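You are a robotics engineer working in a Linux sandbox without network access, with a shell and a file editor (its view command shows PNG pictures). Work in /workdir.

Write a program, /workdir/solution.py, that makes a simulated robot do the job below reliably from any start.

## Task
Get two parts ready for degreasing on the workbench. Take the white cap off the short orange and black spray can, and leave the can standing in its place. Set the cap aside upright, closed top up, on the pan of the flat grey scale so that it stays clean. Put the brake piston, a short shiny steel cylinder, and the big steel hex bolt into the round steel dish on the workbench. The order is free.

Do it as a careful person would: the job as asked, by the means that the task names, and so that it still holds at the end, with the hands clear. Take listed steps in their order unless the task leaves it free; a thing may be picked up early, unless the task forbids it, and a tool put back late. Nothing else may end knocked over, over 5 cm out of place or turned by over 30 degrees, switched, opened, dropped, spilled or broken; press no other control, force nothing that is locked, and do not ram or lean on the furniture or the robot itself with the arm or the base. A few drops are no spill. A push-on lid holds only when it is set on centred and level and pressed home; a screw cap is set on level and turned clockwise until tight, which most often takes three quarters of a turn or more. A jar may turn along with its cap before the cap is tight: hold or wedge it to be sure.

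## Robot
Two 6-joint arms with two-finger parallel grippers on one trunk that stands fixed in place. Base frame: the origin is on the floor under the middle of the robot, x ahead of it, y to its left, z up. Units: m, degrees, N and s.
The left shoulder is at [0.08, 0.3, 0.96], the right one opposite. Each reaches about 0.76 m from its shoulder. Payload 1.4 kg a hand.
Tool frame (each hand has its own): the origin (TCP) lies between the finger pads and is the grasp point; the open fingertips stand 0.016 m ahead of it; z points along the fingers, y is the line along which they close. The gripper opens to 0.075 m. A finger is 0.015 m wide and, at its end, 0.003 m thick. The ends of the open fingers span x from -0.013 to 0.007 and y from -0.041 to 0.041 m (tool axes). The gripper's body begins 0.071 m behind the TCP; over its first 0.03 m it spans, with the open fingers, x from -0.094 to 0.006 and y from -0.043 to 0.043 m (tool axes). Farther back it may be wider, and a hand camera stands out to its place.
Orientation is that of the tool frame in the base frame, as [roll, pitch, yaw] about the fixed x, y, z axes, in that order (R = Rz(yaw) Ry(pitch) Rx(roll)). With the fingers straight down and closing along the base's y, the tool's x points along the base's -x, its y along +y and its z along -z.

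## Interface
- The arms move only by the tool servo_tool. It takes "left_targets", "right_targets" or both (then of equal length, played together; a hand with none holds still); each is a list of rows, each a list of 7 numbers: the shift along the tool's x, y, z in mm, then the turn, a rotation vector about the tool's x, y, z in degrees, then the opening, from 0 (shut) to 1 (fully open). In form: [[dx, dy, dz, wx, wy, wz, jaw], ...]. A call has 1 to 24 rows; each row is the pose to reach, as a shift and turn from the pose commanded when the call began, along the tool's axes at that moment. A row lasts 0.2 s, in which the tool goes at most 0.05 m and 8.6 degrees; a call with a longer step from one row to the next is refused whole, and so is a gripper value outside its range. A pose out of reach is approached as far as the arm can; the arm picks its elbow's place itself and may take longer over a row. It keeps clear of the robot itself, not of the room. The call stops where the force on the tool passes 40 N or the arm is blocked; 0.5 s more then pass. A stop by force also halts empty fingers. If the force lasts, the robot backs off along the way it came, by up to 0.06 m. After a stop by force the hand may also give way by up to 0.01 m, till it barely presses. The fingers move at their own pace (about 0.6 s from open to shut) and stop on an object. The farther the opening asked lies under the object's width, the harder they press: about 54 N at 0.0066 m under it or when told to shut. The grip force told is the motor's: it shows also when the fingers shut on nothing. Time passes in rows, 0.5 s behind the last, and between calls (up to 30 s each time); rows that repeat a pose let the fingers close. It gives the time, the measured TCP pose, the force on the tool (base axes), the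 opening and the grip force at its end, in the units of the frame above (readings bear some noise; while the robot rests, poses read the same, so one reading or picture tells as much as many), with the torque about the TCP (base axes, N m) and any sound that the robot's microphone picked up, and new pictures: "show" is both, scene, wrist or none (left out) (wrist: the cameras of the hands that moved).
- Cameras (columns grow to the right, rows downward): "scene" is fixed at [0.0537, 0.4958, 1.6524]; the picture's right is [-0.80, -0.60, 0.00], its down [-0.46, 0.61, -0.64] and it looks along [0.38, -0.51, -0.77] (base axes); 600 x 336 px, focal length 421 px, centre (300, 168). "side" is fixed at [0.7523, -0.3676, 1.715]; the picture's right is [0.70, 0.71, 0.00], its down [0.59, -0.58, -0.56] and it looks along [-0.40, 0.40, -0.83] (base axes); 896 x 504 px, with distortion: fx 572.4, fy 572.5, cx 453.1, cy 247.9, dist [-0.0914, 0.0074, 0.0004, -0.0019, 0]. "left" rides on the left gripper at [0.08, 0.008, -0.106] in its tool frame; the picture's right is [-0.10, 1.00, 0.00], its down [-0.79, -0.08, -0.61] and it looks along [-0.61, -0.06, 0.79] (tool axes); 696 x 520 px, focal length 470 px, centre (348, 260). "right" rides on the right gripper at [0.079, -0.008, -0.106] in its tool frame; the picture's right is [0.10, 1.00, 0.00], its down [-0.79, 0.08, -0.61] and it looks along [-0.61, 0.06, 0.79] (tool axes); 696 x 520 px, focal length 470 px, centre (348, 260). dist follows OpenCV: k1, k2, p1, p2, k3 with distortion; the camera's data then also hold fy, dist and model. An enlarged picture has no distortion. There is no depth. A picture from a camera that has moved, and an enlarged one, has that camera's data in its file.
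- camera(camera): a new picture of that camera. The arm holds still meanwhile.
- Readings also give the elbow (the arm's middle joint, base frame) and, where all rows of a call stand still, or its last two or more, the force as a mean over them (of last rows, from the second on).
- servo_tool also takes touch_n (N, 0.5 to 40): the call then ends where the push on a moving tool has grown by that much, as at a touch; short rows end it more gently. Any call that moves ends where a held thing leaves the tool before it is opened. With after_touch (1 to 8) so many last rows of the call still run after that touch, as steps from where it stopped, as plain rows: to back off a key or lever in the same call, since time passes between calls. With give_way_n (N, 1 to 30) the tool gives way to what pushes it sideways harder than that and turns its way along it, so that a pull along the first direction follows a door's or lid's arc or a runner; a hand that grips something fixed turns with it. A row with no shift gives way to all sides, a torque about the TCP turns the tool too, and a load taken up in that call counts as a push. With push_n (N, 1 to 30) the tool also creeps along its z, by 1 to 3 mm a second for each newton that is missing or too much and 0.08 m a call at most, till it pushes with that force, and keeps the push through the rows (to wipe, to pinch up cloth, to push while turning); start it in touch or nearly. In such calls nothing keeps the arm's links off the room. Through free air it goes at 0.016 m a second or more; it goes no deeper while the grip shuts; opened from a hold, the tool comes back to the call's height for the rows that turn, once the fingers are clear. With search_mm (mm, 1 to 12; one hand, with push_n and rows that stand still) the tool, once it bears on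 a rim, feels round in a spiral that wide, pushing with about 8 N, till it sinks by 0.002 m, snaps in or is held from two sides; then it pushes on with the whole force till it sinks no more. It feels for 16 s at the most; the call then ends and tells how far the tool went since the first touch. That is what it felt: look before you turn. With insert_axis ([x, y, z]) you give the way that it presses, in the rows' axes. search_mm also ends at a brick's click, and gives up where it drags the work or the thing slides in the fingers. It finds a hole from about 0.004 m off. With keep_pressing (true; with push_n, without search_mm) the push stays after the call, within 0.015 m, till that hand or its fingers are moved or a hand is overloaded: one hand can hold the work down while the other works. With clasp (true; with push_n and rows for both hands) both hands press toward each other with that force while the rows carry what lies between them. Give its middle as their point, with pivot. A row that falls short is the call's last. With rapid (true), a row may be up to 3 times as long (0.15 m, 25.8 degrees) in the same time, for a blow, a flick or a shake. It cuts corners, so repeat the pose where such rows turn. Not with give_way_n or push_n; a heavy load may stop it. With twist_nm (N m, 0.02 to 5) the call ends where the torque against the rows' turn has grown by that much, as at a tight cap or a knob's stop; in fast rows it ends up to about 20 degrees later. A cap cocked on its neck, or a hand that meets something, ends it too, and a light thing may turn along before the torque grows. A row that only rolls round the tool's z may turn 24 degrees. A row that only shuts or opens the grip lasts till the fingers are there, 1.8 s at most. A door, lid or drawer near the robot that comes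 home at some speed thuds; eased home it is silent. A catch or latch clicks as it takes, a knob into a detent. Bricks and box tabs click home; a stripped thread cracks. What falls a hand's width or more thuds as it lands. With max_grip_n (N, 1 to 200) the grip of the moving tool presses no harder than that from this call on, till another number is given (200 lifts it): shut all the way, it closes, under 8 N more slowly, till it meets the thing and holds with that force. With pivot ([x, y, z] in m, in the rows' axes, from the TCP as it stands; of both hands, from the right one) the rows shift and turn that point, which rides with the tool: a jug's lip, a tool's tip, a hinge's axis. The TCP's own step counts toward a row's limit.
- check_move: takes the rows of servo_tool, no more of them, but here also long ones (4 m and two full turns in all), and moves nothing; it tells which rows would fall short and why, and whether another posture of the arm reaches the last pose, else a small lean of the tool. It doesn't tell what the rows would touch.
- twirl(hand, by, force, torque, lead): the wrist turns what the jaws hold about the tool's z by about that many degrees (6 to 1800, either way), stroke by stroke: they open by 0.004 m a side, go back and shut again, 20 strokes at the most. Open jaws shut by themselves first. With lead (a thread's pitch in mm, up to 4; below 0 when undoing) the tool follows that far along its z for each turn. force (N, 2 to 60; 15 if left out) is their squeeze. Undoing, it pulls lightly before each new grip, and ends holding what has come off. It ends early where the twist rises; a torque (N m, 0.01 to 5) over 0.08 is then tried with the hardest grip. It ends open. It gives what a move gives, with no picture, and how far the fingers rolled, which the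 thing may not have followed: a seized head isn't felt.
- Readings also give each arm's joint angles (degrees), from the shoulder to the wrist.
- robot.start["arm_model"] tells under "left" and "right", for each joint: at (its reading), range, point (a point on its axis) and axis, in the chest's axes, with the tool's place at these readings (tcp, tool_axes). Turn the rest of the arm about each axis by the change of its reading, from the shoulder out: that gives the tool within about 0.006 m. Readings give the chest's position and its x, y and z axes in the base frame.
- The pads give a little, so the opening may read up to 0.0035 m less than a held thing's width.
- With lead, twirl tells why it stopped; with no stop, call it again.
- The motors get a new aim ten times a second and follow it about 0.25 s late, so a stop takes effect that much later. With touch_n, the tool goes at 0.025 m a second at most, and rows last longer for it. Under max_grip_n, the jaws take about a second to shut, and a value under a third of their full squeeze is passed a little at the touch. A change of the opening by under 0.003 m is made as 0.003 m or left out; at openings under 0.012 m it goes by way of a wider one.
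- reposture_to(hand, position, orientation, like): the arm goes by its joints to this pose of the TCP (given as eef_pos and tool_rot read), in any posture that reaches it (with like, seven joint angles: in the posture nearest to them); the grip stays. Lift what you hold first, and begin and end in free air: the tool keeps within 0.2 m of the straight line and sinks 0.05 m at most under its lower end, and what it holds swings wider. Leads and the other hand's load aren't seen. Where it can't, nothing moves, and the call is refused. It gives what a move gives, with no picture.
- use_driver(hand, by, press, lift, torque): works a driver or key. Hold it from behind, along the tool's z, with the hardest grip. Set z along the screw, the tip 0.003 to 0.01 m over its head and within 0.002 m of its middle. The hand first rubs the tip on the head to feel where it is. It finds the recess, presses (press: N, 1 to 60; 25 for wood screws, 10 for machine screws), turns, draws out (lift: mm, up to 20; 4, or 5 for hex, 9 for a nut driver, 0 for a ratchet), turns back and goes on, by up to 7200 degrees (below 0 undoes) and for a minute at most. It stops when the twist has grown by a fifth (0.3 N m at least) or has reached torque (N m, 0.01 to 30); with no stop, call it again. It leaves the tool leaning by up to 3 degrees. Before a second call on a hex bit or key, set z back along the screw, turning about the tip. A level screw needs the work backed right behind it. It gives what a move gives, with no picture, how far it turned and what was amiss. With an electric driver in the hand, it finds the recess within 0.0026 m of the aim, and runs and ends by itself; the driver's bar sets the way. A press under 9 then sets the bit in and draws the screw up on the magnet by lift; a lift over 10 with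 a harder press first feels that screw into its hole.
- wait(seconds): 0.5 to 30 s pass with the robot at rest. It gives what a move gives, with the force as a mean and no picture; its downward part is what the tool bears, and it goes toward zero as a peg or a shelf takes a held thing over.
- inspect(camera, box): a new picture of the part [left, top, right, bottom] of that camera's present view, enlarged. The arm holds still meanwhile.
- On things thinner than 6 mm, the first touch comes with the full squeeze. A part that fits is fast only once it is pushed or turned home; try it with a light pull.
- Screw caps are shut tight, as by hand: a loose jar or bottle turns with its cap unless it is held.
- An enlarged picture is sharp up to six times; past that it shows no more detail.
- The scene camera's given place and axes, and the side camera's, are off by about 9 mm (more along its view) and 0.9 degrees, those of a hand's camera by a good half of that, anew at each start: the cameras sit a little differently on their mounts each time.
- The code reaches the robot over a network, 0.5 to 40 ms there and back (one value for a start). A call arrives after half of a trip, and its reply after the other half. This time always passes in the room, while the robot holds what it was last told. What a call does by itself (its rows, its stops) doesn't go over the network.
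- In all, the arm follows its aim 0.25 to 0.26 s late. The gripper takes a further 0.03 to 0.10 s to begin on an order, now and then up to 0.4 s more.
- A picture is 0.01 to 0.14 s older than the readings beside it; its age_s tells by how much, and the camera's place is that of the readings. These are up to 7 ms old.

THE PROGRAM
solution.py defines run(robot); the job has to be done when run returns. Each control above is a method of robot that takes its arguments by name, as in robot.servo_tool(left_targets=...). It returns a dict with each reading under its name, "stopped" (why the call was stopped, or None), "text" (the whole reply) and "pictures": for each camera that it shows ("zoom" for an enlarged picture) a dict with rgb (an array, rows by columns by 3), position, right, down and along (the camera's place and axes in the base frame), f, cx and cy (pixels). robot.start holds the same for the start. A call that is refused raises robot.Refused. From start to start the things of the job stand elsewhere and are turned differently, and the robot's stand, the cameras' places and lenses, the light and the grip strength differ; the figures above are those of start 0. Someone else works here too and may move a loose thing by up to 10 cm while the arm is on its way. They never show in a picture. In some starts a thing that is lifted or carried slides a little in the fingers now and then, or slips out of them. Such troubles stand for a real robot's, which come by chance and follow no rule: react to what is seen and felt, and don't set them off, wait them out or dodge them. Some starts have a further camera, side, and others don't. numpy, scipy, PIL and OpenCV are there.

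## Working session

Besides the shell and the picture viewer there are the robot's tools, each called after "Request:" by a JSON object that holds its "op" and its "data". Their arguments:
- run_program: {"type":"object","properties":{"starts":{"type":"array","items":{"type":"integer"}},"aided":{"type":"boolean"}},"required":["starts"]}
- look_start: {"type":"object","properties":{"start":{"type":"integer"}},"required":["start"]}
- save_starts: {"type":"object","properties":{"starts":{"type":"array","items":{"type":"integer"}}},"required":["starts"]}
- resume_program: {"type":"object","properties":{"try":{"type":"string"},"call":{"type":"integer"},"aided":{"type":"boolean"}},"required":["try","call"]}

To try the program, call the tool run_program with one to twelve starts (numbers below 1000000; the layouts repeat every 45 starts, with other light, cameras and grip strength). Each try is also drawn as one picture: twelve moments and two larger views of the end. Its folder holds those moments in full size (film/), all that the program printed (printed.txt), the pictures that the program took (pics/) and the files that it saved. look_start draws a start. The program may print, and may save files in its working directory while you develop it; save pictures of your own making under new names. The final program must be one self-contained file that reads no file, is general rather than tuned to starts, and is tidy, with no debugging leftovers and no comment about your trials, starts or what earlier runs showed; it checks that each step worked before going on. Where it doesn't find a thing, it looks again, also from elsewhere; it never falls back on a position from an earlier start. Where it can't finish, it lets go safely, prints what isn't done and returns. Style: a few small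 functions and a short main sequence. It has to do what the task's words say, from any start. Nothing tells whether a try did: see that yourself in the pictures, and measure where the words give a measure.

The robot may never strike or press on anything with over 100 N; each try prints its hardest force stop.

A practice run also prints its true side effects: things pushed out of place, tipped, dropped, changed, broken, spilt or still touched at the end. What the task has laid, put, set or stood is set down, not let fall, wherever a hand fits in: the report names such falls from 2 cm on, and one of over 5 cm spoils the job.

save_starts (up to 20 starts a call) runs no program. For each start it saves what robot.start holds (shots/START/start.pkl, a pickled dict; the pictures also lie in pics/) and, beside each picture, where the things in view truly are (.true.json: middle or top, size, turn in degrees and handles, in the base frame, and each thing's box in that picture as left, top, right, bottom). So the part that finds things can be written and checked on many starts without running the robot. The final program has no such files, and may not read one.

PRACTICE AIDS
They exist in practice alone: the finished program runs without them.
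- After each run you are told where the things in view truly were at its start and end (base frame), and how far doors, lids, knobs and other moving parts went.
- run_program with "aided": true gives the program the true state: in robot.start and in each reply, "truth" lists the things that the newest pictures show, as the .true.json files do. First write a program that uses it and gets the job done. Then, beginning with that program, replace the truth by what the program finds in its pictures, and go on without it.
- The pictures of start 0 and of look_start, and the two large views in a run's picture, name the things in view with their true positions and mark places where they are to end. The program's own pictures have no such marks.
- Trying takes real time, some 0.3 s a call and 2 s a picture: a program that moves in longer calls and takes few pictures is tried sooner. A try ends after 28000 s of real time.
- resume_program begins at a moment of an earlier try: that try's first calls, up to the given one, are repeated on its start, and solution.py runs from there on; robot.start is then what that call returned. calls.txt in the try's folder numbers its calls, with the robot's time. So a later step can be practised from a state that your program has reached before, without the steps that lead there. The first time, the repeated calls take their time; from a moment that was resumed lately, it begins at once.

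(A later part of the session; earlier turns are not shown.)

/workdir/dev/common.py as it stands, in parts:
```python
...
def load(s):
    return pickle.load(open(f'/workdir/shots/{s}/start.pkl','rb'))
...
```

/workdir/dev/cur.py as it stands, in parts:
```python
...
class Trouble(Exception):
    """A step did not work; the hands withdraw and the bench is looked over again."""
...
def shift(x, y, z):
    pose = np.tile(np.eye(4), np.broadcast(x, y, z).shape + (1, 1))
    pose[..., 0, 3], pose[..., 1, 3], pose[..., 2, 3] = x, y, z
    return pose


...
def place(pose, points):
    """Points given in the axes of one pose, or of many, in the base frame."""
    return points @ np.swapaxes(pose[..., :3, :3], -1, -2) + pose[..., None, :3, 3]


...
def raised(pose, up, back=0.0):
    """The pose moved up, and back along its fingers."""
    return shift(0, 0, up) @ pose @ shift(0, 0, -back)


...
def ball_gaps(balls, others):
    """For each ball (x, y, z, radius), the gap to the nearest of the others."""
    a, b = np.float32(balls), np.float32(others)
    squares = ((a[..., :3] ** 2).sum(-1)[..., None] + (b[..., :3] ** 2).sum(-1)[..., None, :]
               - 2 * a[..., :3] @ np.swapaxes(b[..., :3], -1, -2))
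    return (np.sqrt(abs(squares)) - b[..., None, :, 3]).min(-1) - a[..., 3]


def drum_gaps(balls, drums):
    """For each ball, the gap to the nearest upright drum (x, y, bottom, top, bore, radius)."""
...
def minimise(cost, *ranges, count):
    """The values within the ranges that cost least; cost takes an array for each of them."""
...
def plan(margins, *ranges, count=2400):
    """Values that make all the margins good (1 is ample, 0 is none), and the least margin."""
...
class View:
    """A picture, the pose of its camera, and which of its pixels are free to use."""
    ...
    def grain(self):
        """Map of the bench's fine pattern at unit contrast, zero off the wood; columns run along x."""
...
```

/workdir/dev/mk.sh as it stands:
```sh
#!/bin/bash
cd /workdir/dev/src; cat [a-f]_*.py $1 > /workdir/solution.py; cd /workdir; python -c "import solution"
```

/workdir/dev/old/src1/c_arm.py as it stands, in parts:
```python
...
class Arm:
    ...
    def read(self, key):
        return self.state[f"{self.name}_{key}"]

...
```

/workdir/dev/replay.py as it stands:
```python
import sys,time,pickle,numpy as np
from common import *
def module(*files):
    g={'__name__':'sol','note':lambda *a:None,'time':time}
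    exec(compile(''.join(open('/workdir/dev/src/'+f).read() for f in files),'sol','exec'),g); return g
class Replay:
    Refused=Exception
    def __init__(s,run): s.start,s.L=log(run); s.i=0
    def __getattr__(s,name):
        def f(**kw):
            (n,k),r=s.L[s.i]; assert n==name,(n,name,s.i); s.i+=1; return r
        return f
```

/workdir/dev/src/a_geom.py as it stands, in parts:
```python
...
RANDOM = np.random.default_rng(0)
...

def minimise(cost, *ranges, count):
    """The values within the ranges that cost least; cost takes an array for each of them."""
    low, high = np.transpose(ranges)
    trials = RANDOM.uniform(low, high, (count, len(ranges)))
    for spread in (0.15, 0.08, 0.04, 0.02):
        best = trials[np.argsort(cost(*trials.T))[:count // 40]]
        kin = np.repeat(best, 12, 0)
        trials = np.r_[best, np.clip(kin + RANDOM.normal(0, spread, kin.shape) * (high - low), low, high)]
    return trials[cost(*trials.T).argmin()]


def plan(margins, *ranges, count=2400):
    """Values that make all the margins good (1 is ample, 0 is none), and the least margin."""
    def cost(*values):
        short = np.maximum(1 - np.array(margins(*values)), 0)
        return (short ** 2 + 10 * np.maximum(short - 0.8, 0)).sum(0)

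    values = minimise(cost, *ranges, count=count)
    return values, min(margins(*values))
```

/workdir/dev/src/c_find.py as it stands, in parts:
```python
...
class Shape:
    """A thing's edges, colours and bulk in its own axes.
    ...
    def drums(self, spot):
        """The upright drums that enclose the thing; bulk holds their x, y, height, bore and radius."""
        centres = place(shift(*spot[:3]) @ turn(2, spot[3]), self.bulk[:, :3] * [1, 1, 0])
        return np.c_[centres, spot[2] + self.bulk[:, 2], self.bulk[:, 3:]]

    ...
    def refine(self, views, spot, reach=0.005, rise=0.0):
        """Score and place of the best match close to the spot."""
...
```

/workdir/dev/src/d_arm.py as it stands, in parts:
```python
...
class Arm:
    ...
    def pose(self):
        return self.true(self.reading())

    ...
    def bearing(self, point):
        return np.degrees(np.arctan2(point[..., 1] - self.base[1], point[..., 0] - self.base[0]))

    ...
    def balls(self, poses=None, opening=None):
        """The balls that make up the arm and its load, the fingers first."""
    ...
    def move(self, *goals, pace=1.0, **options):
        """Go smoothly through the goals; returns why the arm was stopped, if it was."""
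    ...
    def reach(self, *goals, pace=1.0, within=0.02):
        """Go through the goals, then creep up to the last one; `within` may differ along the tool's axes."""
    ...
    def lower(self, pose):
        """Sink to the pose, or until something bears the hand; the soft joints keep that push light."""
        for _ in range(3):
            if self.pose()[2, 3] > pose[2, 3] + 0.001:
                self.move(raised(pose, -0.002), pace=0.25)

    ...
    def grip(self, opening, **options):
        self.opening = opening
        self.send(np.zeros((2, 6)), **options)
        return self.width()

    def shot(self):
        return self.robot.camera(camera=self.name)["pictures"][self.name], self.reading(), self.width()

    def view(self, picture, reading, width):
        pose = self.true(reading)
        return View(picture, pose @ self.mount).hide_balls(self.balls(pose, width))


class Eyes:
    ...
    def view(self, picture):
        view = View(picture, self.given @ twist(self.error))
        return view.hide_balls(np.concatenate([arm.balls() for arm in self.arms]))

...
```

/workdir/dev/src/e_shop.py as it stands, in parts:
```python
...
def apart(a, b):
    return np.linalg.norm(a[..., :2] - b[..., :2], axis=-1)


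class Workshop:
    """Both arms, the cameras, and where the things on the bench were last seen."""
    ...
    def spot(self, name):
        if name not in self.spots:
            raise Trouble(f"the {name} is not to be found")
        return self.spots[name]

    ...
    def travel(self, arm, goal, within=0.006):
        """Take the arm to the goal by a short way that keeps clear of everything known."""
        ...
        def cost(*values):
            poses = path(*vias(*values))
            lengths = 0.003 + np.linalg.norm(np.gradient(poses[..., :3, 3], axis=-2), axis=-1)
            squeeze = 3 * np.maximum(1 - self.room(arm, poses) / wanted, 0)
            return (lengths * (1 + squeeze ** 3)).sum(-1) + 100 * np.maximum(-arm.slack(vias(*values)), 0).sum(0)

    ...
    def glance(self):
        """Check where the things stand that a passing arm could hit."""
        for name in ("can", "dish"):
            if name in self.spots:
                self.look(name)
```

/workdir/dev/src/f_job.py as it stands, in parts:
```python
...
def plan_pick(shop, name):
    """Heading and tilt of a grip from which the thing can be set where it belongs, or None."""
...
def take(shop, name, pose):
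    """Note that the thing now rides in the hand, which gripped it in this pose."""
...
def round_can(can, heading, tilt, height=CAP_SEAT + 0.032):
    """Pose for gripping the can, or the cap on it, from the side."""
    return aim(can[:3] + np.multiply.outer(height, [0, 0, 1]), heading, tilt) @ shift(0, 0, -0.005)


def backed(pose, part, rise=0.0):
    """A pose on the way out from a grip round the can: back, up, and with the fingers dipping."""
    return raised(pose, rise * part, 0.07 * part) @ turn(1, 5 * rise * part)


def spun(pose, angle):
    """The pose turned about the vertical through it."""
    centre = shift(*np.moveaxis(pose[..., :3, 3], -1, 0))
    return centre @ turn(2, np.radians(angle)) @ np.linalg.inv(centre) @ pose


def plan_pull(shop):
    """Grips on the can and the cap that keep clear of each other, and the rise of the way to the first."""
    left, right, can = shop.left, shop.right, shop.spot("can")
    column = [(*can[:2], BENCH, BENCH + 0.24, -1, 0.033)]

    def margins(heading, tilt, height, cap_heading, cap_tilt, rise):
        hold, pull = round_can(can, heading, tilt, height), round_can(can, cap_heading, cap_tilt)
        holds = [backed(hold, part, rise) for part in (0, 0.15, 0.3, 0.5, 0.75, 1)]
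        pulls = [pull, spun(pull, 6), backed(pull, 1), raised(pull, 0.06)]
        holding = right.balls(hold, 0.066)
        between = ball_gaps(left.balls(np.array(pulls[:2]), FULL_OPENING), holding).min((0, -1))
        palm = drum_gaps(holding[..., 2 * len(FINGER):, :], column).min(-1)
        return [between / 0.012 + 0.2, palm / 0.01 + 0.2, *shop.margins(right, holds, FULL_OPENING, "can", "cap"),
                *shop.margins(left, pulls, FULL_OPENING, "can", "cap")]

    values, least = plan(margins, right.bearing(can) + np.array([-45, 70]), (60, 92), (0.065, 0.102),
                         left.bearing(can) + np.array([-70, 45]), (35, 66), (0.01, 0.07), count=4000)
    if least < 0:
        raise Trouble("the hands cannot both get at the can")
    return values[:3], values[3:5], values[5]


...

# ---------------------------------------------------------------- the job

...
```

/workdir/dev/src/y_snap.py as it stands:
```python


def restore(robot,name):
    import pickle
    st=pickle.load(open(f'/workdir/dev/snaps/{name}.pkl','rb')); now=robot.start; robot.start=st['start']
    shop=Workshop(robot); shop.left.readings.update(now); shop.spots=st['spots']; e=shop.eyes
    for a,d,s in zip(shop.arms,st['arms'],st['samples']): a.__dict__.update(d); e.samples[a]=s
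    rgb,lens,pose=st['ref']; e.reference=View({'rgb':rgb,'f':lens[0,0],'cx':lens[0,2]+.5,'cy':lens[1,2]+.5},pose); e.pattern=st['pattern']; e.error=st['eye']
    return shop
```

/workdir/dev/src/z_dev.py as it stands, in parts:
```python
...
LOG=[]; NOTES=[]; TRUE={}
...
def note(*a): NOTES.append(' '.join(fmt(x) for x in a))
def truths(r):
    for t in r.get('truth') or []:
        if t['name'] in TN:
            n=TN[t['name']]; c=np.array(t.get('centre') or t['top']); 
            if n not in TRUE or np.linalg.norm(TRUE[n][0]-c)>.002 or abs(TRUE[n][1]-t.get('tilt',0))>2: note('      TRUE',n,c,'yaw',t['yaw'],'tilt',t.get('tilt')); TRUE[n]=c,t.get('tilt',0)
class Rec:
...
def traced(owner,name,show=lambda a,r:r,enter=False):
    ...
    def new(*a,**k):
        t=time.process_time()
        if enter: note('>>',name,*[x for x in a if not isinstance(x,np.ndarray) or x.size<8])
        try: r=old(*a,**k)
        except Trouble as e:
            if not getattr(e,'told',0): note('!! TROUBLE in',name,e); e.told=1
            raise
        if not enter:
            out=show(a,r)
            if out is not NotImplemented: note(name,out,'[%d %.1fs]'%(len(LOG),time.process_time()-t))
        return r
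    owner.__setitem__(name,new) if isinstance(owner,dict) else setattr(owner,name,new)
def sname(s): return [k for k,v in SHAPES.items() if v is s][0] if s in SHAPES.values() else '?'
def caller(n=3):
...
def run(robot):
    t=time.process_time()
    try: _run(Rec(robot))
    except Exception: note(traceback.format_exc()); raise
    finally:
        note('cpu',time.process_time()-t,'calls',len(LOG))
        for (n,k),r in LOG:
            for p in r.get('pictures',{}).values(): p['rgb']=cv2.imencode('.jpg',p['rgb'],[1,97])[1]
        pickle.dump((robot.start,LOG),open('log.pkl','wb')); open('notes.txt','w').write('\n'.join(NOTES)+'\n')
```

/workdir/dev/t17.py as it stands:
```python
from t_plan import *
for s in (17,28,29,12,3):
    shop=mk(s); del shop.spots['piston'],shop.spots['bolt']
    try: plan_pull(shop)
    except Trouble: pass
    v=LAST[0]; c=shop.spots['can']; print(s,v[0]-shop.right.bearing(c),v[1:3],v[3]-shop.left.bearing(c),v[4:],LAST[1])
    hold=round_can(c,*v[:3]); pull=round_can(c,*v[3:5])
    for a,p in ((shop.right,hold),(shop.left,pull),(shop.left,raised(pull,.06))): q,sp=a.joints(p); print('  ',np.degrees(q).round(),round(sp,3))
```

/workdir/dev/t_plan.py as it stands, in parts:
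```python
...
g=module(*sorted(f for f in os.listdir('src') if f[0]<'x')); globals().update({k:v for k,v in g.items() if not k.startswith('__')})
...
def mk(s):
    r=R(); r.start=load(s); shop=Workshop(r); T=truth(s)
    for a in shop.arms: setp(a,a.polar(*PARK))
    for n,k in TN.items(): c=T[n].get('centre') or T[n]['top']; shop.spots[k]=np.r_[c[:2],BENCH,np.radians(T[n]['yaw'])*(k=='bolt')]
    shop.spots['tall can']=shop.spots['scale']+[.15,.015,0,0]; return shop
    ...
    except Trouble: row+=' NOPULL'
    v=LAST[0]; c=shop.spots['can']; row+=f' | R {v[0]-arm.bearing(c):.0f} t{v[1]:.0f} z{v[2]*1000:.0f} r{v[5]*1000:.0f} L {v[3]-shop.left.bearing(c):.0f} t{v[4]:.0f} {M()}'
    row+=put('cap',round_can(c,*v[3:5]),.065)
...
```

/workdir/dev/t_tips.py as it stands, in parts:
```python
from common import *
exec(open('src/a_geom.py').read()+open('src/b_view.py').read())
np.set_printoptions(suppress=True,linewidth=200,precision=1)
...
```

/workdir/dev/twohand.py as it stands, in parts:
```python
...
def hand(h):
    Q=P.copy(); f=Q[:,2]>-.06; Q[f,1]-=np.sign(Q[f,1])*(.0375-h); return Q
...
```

```bash
cd /workdir/dev; cp -r src old/src3; python - <<'E'
p='src/f_job.py'; s=open(p).read()
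a=s.index('def plan_pull'); b=s.index('# ---------------------------------------------------------------- the job')
s=s[:a]+'''def inward(can, length):
    """Shift of the can toward the robot's middle."""
    return shift(*np.moveaxis(np.multiply.outer(-length, can[:2] / np.hypot(*can[:2])), -1, 0), 0)


def plan_pull(shop):
    """Grips on the can and the cap, the rise of the way to the first, and how far the can is drawn in between."""
    left, right, can = shop.left, shop.right, shop.spot("can")
    column, foot = [(*can[:2], BENCH, BENCH + 0.24, -1, 0.033)], np.r_[can[:3], 0.034]

    def margins(heading, tilt, height, cap_heading, cap_tilt, rise, draw):
        hold, pull = round_can(can, heading, tilt, height), round_can(can, cap_heading, cap_tilt)
        holding, drawn = right.balls(hold, 0.066), inward(can, draw)
        between = ball_gaps(left.balls(np.array([pull, spun(pull, 6)]), FULL_OPENING), holding).min((0, -1))
        palm = drum_gaps(holding[..., 2 * len(FINGER):, :], column).min(-1)
        free = drum_gaps(foot + drawn[..., 3] * [1, 1, 0, 0], shop.drums(set(SHAPES) - {"can", "cap"}))
        holds = [drawn @ hold, *(backed(hold, part, rise) for part in (0, 0.15, 0.3, 0.5, 0.75, 1))]
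        pulls = drawn @ np.array([pull, backed(pull, 1), raised(pull, 0.06)])
        return [between / 0.012 + 0.2, palm / 0.01 + 0.2, free / 0.01 + 0.5, 1 - draw / 0.12,
                *shop.margins(right, holds, FULL_OPENING, "can", "cap"),
                *shop.margins(left, pulls, FULL_OPENING, "can", "cap")]

    values, least = plan(margins, right.bearing(can) + np.array([-45, 70]), (60, 92), (0.065, 0.102),
                         left.bearing(can) + np.array([-70, 45]), (35, 66), (0.01, 0.07), (0, 0.08), count=5000)
    if least < 0:
        raise Trouble("the hands cannot both get at the can")
    return values[:3], values[3:5], values[5], inward(can, values[6])


def close_in(shop, arm, grip, rise=0.0):
    """Bring the open fingers round the can in steps, each after a look with that hand."""
    can = shop.spots["can"]
    shop.travel(arm, backed(round_can(can, *grip), 1, rise))
    for part in (0.65, 0.3, 0.0, 0.0):
        score, can = CAPPED_CAN.refine([arm.view(*arm.shot())], can, reach=0.012, rise=0.008)
        if score < 0.3:
            raise Trouble("the can has been moved")
        arm.reach(backed(round_can(can, *grip), part, rise), pace=0.3, within=(0.003, 0.001, 0.003))


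def back_out(arm, rise=0.0):
    """Open the fingers and draw them off the can, in short steps while they are close to it."""
    start = arm.pose()
    arm.grip(FULL_OPENING)
    for part in (0.1, 0.2, 0.3, 0.45, 1):
        arm.move(backed(start, part, rise), pace=0.25)


def work_off(shop):
    """Draw the gripped cap up while turning it to and fro, until it comes away from the can."""
    left, right = shop.arms
    gripped, gap = left.pose(), left.pose()[2, 3] - right.pose()[2, 3]
    for angle in (12, -12) * 4:
        left.move(spun(raised(left.pose(), 0.025), angle), pace=0.25)
        if not left.holds():
            break
        if left.pose()[2, 3] - right.pose()[2, 3] > gap + 0.022:
            take(shop, "cap", gripped)
            return left.reach(raised(gripped, 0.06, 0.04), pace=0.3, within=0.012)
    raise Trouble("the cap does not come off")


def uncap(shop):
    """Hold the can with the right hand, take its cap off with the left, and leave the can in its place."""
    left, right = shop.arms
    shop.glance()
    hold, pull, rise, drawn = plan_pull(shop)
    can, held = shop.spots["can"], None
    right.grip(FULL_OPENING)
    try:
        close_in(shop, right, hold, rise)
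        if right.grip(0.0, max_grip_n=200) < 0.06:
            raise Trouble("the fingers shut beside the can")
        held, shop.spots["can"] = right.pose(), np.r_[place(drawn, can[None, :3])[0], 0]
        right.reach(drawn @ held, pace=0.25, within=0.004)
        close_in(shop, left, pull)
        left.grip(0.0, max_grip_n=45)
        work_off(shop)
    finally:
        if not len(left.load) and apart(left.pose()[:3, 3], shop.spots["can"]) < 0.05:
            back_out(left)
        if held is not None:
            right.reach(held, pace=0.25, within=0.004)
            right.lower(raised(held, 0.001))
        shop.spots["can"] = can
        back_out(right, rise)


'''+s[b:]
open(p,'w').write(s)
p='src/z_dev.py'; s=open(p).read()
s=s.replace("        if enter: note(","        if enter and name in('fetch','deliver','work_off','back_out','survey','set_down') and SH: snap(name)\n        if enter: note(")
s=s.replace("def sname(s)","""SH=[]; SN={}; VIEWS=[]
def snap(name):
    import copy
    sh=SH[0]; e=sh.eyes
    SN[len(LOG)]=copy.deepcopy(dict(spots=sh.spots,arms=[{k:v for k,v in a.__dict__.items() if k not in('robot','readings')} for a in sh.arms],eye=e.error,samples=[e.samples[a] for a in sh.arms]))
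_wi=Workshop.__init__
def wi(s,r): SH.append(s); _wi(s,r)
Workshop.__init__=wi
_se=Shape.search
def se(s,views,places):
    if s is SHAPES['can'] and len(views)>3: VIEWS.append((len(LOG),dict(SH[0].spots),dict(TRUE),[(cv2.imencode('.jpg',v.rgb,[1,97])[1],v.lens,v.pose,cv2.imencode('.png',v.free)[1]) for v in views]))
    return _se(s,views,places)
Shape.search=se
def sname(s)""")
s=s.replace("        pickle.dump((robot.start,LOG)","        e=SH[0].eyes; pickle.dump((SN,(e.reference.rgb,e.reference.lens,e.reference.pose),robot.start),open('snaps.pkl','wb')); pickle.dump(VIEWS,open('views.pkl','wb'))\n        pickle.dump((robot.start,LOG)")
s=s.replace("TRUE[n]=c,t.get('tilt',0)","TRUE[n]=c,t.get('tilt',0),t['yaw']")
open(p,'w').write(s)
open('src/y_snap.py','w').write('''

def restore(robot,run,call):
    import pickle
    SN,(rgb,lens,pose),start=pickle.load(open(f'/workdir/runs/{run}/snaps.pkl','rb')); st=SN[call]; now=robot.start; robot.start=start
    shop=Workshop(robot); shop.left.readings.update(now); shop.spots=st['spots']; e=shop.eyes
    for a,d,s in zip(shop.arms,st['arms'],st['samples']): a.__dict__.update(d); e.samples[a]=s
    e.reference=View({'rgb':rgb,'f':lens[0,0],'cx':lens[0,2]+.5,'cy':lens[1,2]+.5},pose); e.pattern=e.reference.grain(); e.error=st['eye']
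    return shop
''')
E
sed -i "s/LAST\[0\]; c=shop.spots\['can'\]; row+=f' | R/LAST[0]; c=shop.spots['can']; row+=f' | d{v[6]*1000:.0f} R/" t_plan.py
(python t_plan.py 0 x > p0.txt & python t_plan.py 1 x > p1.txt; wait); sort -n p0.txt p1.txt; df -h /workdir | tail -1
```

```text
 0 | d15 R 44 t82 z97 r31 L -51 t65 59986999 put -58 999
 1 | d20 R 48 t80 z92 r16 L -32 t66 49986998 put -49 999
 2 | d19 R 34 t80 z91 r70 L -50 t66 49986999 put -61 999
 3 | d40 R 48 t84 z100 r64 L -34 t66 59965999 put -59 999
 4 | d7 R 53 t77 z92 r32 L -56 t64 99999999 put -51 999
 5 | d4 R 51 t75 z89 r12 L -56 t65 99999999 put -46 999
 6 | d4 R 50 t78 z93 r24 L -55 t62 99999999 put -47 999
 7 | d6 R 53 t75 z90 r34 L -56 t60 99999999 put -64 999
 8 | d29 R 54 t76 z88 r20 L -53 t60 89979898 put -38 999
 9 | d0 R 50 t77 z93 r38 L -55 t62 99999999 put 61 999
10 | d17 R 50 t78 z91 r27 L -57 t63 99988999 put -56 999
11 | d14 R 35 t79 z94 r37 L -58 t66 89988999 put -50 999
12 | d53 R 4 t83 z97 r53 L -51 t66 39955997 put -57 999
13 | d17 R 52 t79 z94 r26 L -51 t66 69988999 put -55 999
14 | d32 R 33 t79 z93 r56 L -59 t66 79978999 put -41 999
15 | d45 R 51 t79 z92 r38 L -59 t66 99968998 put -52 999
16 | d2 R 44 t84 z100 r31 L -36 t66 59995999 put -49 999
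17 | d79 R 17 t87 z102 r13 L -47 t65 39933294 put -53 999
18 | d5 R 51 t77 z91 r70 L -56 t66 99999999 put -53 999
19 | d31 R 55 t80 z95 r41 L -45 t64 69977799 put -63 999
20 | d7 R 35 t83 z98 r50 L -55 t66 59996999 put -56 999
21 | d5 R 51 t75 z87 r21 L -57 t65 99999999 put 61 999
22 | d18 R 52 t82 z98 r21 L -40 t65 49987899 put -53 999
23 | d13 R 50 t79 z92 r27 L -54 t66 69987999 put -46 999
24 | d31 R 55 t76 z81 r31 L -44 t66 69976997 put -55 999
25 | d34 R 52 t78 z92 r40 L -54 t61 79979999 put 61 999
26 | d0 R 49 t76 z93 r38 L -55 t64 99999999 put -61 999
27 | d14 R 51 t76 z88 r47 L -54 t66 99988999 put -46 999
28 | d39 R 44 t83 z95 r26 L -28 t66 49964998 put -53 999
29 | d2 R 29 t83 z99 r49 L -55 t65 49996899 put 46 999
/dev/vda        252G  4.1G   78G   6% /
```

```bash
cd /workdir/dev; cat > t_opt.py <<'E'
from t_plan import *
RES=[]
def m0(cost,*ranges,count):
    r=minimise(cost,*ranges,count=count); RES.append(float(cost(*r))); return r
def mk1(gens,kids,s0,s1,F,div):
  def m1(cost,*ranges,count):
    low, high = np.transpose(ranges)
    trials = RANDOM.uniform(low, high, (count, len(ranges))); costs=cost(*trials.T)
    for spread in np.geomspace(s0,s1,gens):
        best = np.argsort(costs)[:max(count // div,4)]
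        a,b,c = trials[RANDOM.choice(best,(3,kids*len(best)))]
        kin = np.clip(a+F*(b-c)+RANDOM.normal(0, spread, a.shape) * (high - low), low, high)
        trials,costs = np.r_[trials[best],kin],np.r_[costs[best],cost(*kin.T)]
    RES.append(costs.min()); return trials[costs.argmin()]
  return m1
V={'old':(m0,1),'de16':(mk1(16,6,.1,.005,.5,60),.6),'de24':(mk1(24,6,.1,.003,.4,80),.5)}
for name,(m,f) in V.items():
    g['minimise']=lambda c,*r,count:m(c,*r,count=int(count*f)); RES.clear(); t=time.process_time()
    if sys.argv[1]=='0':
      for s in (1,3,8,12,15,17,24,28):
        shop=mk(s); del shop.spots['piston'],shop.spots['bolt']
        try: plan_pull(shop)
        except Trouble: pass
    else:
      for s in (3,6,7,10,11,11,11,19,20,23,26): plan_pick(mk(s),'bolt')
    print(name,np.array(RES),'%.1fs'%((time.process_time()-t)/len(RES)),flush=True)
E
(python t_opt.py 0 > p0.txt & python t_opt.py 1 > p1.txt; wait); cat p0.txt p1.txt
```

```text
old [0.46 0.54 0.13 0.89 0.19 1.98 0.43 0.72] 12.0s
de16 [0.43 0.46 0.07 1.71 0.11 1.95 0.36 0.65] 7.5s
de24 [0.42 0.46 0.06 0.83 0.11 4.6  0.39 0.64] 5.5s
old [ 0.93  0.89  6.   10.86  3.06  3.07  3.05  0.54 10.5   7.13  0.32] 5.4s
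de16 [ 0.92  0.87  5.94 10.85  3.05  3.05  3.05  0.54 10.41  6.94  0.32] 3.7s
de24 [ 0.92  0.87  5.93 10.83  3.05  3.05  3.05  0.54 10.41  6.94  0.32] 3.3s
```

```bash
cd /workdir/dev; python - <<'E'
p='src/a_geom.py'; s=open(p).read()
a=s.index('def minimise'); b=s.index('def plan(')
s=s[:a]+'''def minimise(cost, *ranges, count):
    """The values within the ranges that cost least, bred from random ones; cost takes an array for each."""
    low, high = np.transpose(ranges)
    trials = RANDOM.uniform(low, high, (count, len(ranges)))
    costs = cost(*trials.T)
    for spread in np.geomspace(0.1, 0.005, 16):
        best = np.argsort(costs)[:3 + count // 60]
        parent, first, second = trials[RANDOM.choice(best, (3, 5 * len(best)))]
        noise = RANDOM.normal(0, spread, parent.shape) * (high - low)
        offspring = np.clip(parent + (first - second) / 2 + noise, low, high)
        trials, costs = np.r_[trials[best], offspring], np.r_[costs[best], cost(*offspring.T)]
    return trials[costs.argmin()]


'''+s[b:]
open(p,'w').write(s)
E
(python t_plan.py 0 > p0.txt & python t_plan.py 1 > p1.txt; wait); sort -n p0.txt p1.txt | sed 's/ put -*[0-9]* 999$//'; ./mk.sh z_dev.py
```

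```text
 0 | p h-0 t29 98999999 put 21 9999 | b h-19 t41 97999999 put -73 9999 | d26 R 47 t81 z95 r14 L -55 t66 69977999
 1 | p h-0 t11 99999999 put -11 9999 | b h32 t47 87879999 put -73 9999 | d24 R 50 t83 z99 r44 L -32 t66 49986999
 2 | p h-45 t26 98999999 put 40 9999 | b h11 t49 77549999 put -4 9999 | d4 R 34 t82 z98 r69 L -48 t66 49996999
 3 | p h-0 t16 99999999 put 3 9999 | b h-3 t33 38449999 ends put 28 9999 | d28 R 52 t83 z99 r48 L -31 t66 49976998
 4 | p h13 t47 97999999 put 6 9999 | b h10 t37 58999999 put -40 9999 | d1 R 53 t77 z91 r30 L -56 t65 99999999
 5 | p h-0 t32 98999999 put -26 9999 | b h4 t12 99999999 put 56 9999 | d0 R 52 t75 z90 r43 L -55 t64 99999999
 6 | p h-21 t9 99999999 put -1 9999 | b h6 t33 38459999 ends put -20 9999 | d0 R 52 t76 z89 r55 L -55 t65 99999999
 7 | p h1 t34 98999999 put -24 9999 | b DRAG h-2 t52 372-9999 ends put -46 9999 | d0 R 52 t75 z88 r45 L -56 t64 99999999
 8 | p h-0 t17 99999999 put -11 9999 | b h-0 t42 97999999 put 74 9999 | d18 R 56 t75 z86 r34 L -52 t63 89989899
 9 | p h-18 t31 98999999 put 22 9999 | b h-7 t28 98999999 put -58 9999 | d0 R 50 t76 z89 r60 L -55 t65 99999999
10 | p h-0 t46 97999999 put -14 9999 | b DRAG h-13 t56 17-08899 ends put -15 7399 | d3 R 53 t76 z90 r30 L -56 t64 99999999
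11 | p h-17 t17 99799999 put 35 9999 | b DRAG h67 t35 18219999 put -48 9999 | d2 R 36 t78 z92 r48 L -57 t66 89998999
12 | p h0 t8 99999999 put -5 9999 | b h-16 t41 57789999 put 74 9999 | d47 R 7 t85 z98 r62 L -47 t66 49964999
13 | p h11 t19 99999999 put -15 9999 | b h1 t37 98999999 put 74 9999 | d20 R 54 t79 z93 r27 L -54 t66 79988899
14 | p h-68 t49 97899999 put 6 9999 | b h-22 t35 88999999 put -80 9999 | d17 R 35 t80 z93 r69 L -57 t66 89987999
15 | p h-1 t14 99999999 put 20 9999 | b h14 t48 87699999 put -66 9999 | d24 R 54 t78 z92 r25 L -54 t66 89978899
16 | p h7 t24 98999999 put -30 9999 | b h5 t48 97699999 put 67 9999 | d14 R 52 t83 z97 r34 L -41 t66 59986999
17 | p h-0 t50 97879999 put 66 9999 | b DRAG h-19 t52 072-9999 put -22 9999 | d80 R -11 t90 z102 r15 L -0 t50 19930592
18 | p h23 t18 99999999 put -18 9999 | b h-32 t37 98999999 put 73 9999 | d0 R 51 t76 z89 r28 L -56 t64 99999999
19 | p h11 t20 98999999 put -13 9999 | b h-2 t32 38699999 ends put -26 9999 | d21 R 57 t75 z81 r21 L -45 t65 79987899
20 | p h-60 t32 98999999 put -1 9999 | b DRAG h-18 t53 -7019998 put 1 5699 | d7 R 35 t82 z96 r70 L -58 t66 59996999
21 | p h15 t11 99999999 put 39 9999 | b h-30 t41 97999999 put -52 9999 | d3 R 53 t75 z87 r29 L -57 t65 99999999
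22 | p h-11 t28 98999999 put 2 9999 | b h-9 t31 88669999 put 69 8998 | d12 R 49 t82 z98 r22 L -40 t66 49987999
23 | p h-47 t49 97999888 put -0 9888 | b h-6 t52 27189769 ends put -0 9769 | d24 R 52 t79 z93 r18 L -56 t66 89988899
24 | p h-0 t11 99999999 put -21 9999 | b h8 t40 98999999 put 67 9999 | d44 R 58 t75 z80 r16 L -45 t66 79967899
25 | p h0 t15 99999999 put 4 9999 | b h32 t19 99999999 put 24 9999 | d25 R 56 t78 z91 r27 L -52 t61 89978899
26 | p h-0 t38 98999999 put 3 9999 | b h-20 t47 67769999 put -54 9999 | d0 R 50 t76 z88 r66 L -53 t65 99999999
27 | p h21 t18 99999999 put 11 9999 | b h-2 t32 88999999 put -76 9998 | d9 R 52 t76 z88 r53 L -53 t66 99999999
28 | p h-1 t18 99999999 put -5 9999 | b h-13 t38 28349999 ends put 4 9999 | d41 R 43 t82 z94 r14 L -27 t66 49965998
29 | p h0 t46 97999999 put -14 9999 | b h-9 t39 68899999 put 31 9999 | d4 R 26 t83 z99 r20 L -57 t66 49996999
```

```bash
cd /workdir/dev; python - <<'E'
p='src/f_job.py'; s=open(p).read()
s=s.replace("np.array([-45, 70]), (60, 92), (0.065, 0.102),","np.array([-10, 65]), (70, 92), (0.07, 0.102),").replace("np.array([-70, 45]), (35, 66), (0.01, 0.07), (0, 0.08), count=5000)","np.array([-65, -15]), (50, 66), (0.01, 0.07), (0, 0.08), count=4000)")
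open(p,'w').write(s)
E
sed -i 's/for s in (17,28,29,12,3)/for s in (17,17,17,12,12)/' t17.py; python t17.py | grep -v "^  "; ./mk.sh z_dev.py
```

```text
17 18.50793713734629 [87.75  0.1 ] -43.82155164014143 [65.97  0.01  0.08] [0.42 0.99 0.99 0.34 0.29 0.25 0.99 0.66]
17 18.100666958275774 [88.   0.1] -44.0071194868816 [66.    0.03  0.08] [0.44 0.99 0.99 0.34 0.27 0.27 0.99 0.66]
17 18.21452415813272 [87.8  0.1] -43.85737289902773 [66.    0.01  0.08] [0.42 0.99 0.99 0.33 0.29 0.26 0.99 0.68]
12 6.957170128392281 [84.64  0.1 ] -46.52617765737605 [65.68  0.06  0.04] [0.42 0.99 0.99 0.64 0.43 0.99 0.99 0.84]
12 7.20963454501857 [84.8  0.1] -46.24823724376037 [66.    0.06  0.04] [0.42 0.99 0.99 0.66 0.41 0.99 0.99 0.84]
```

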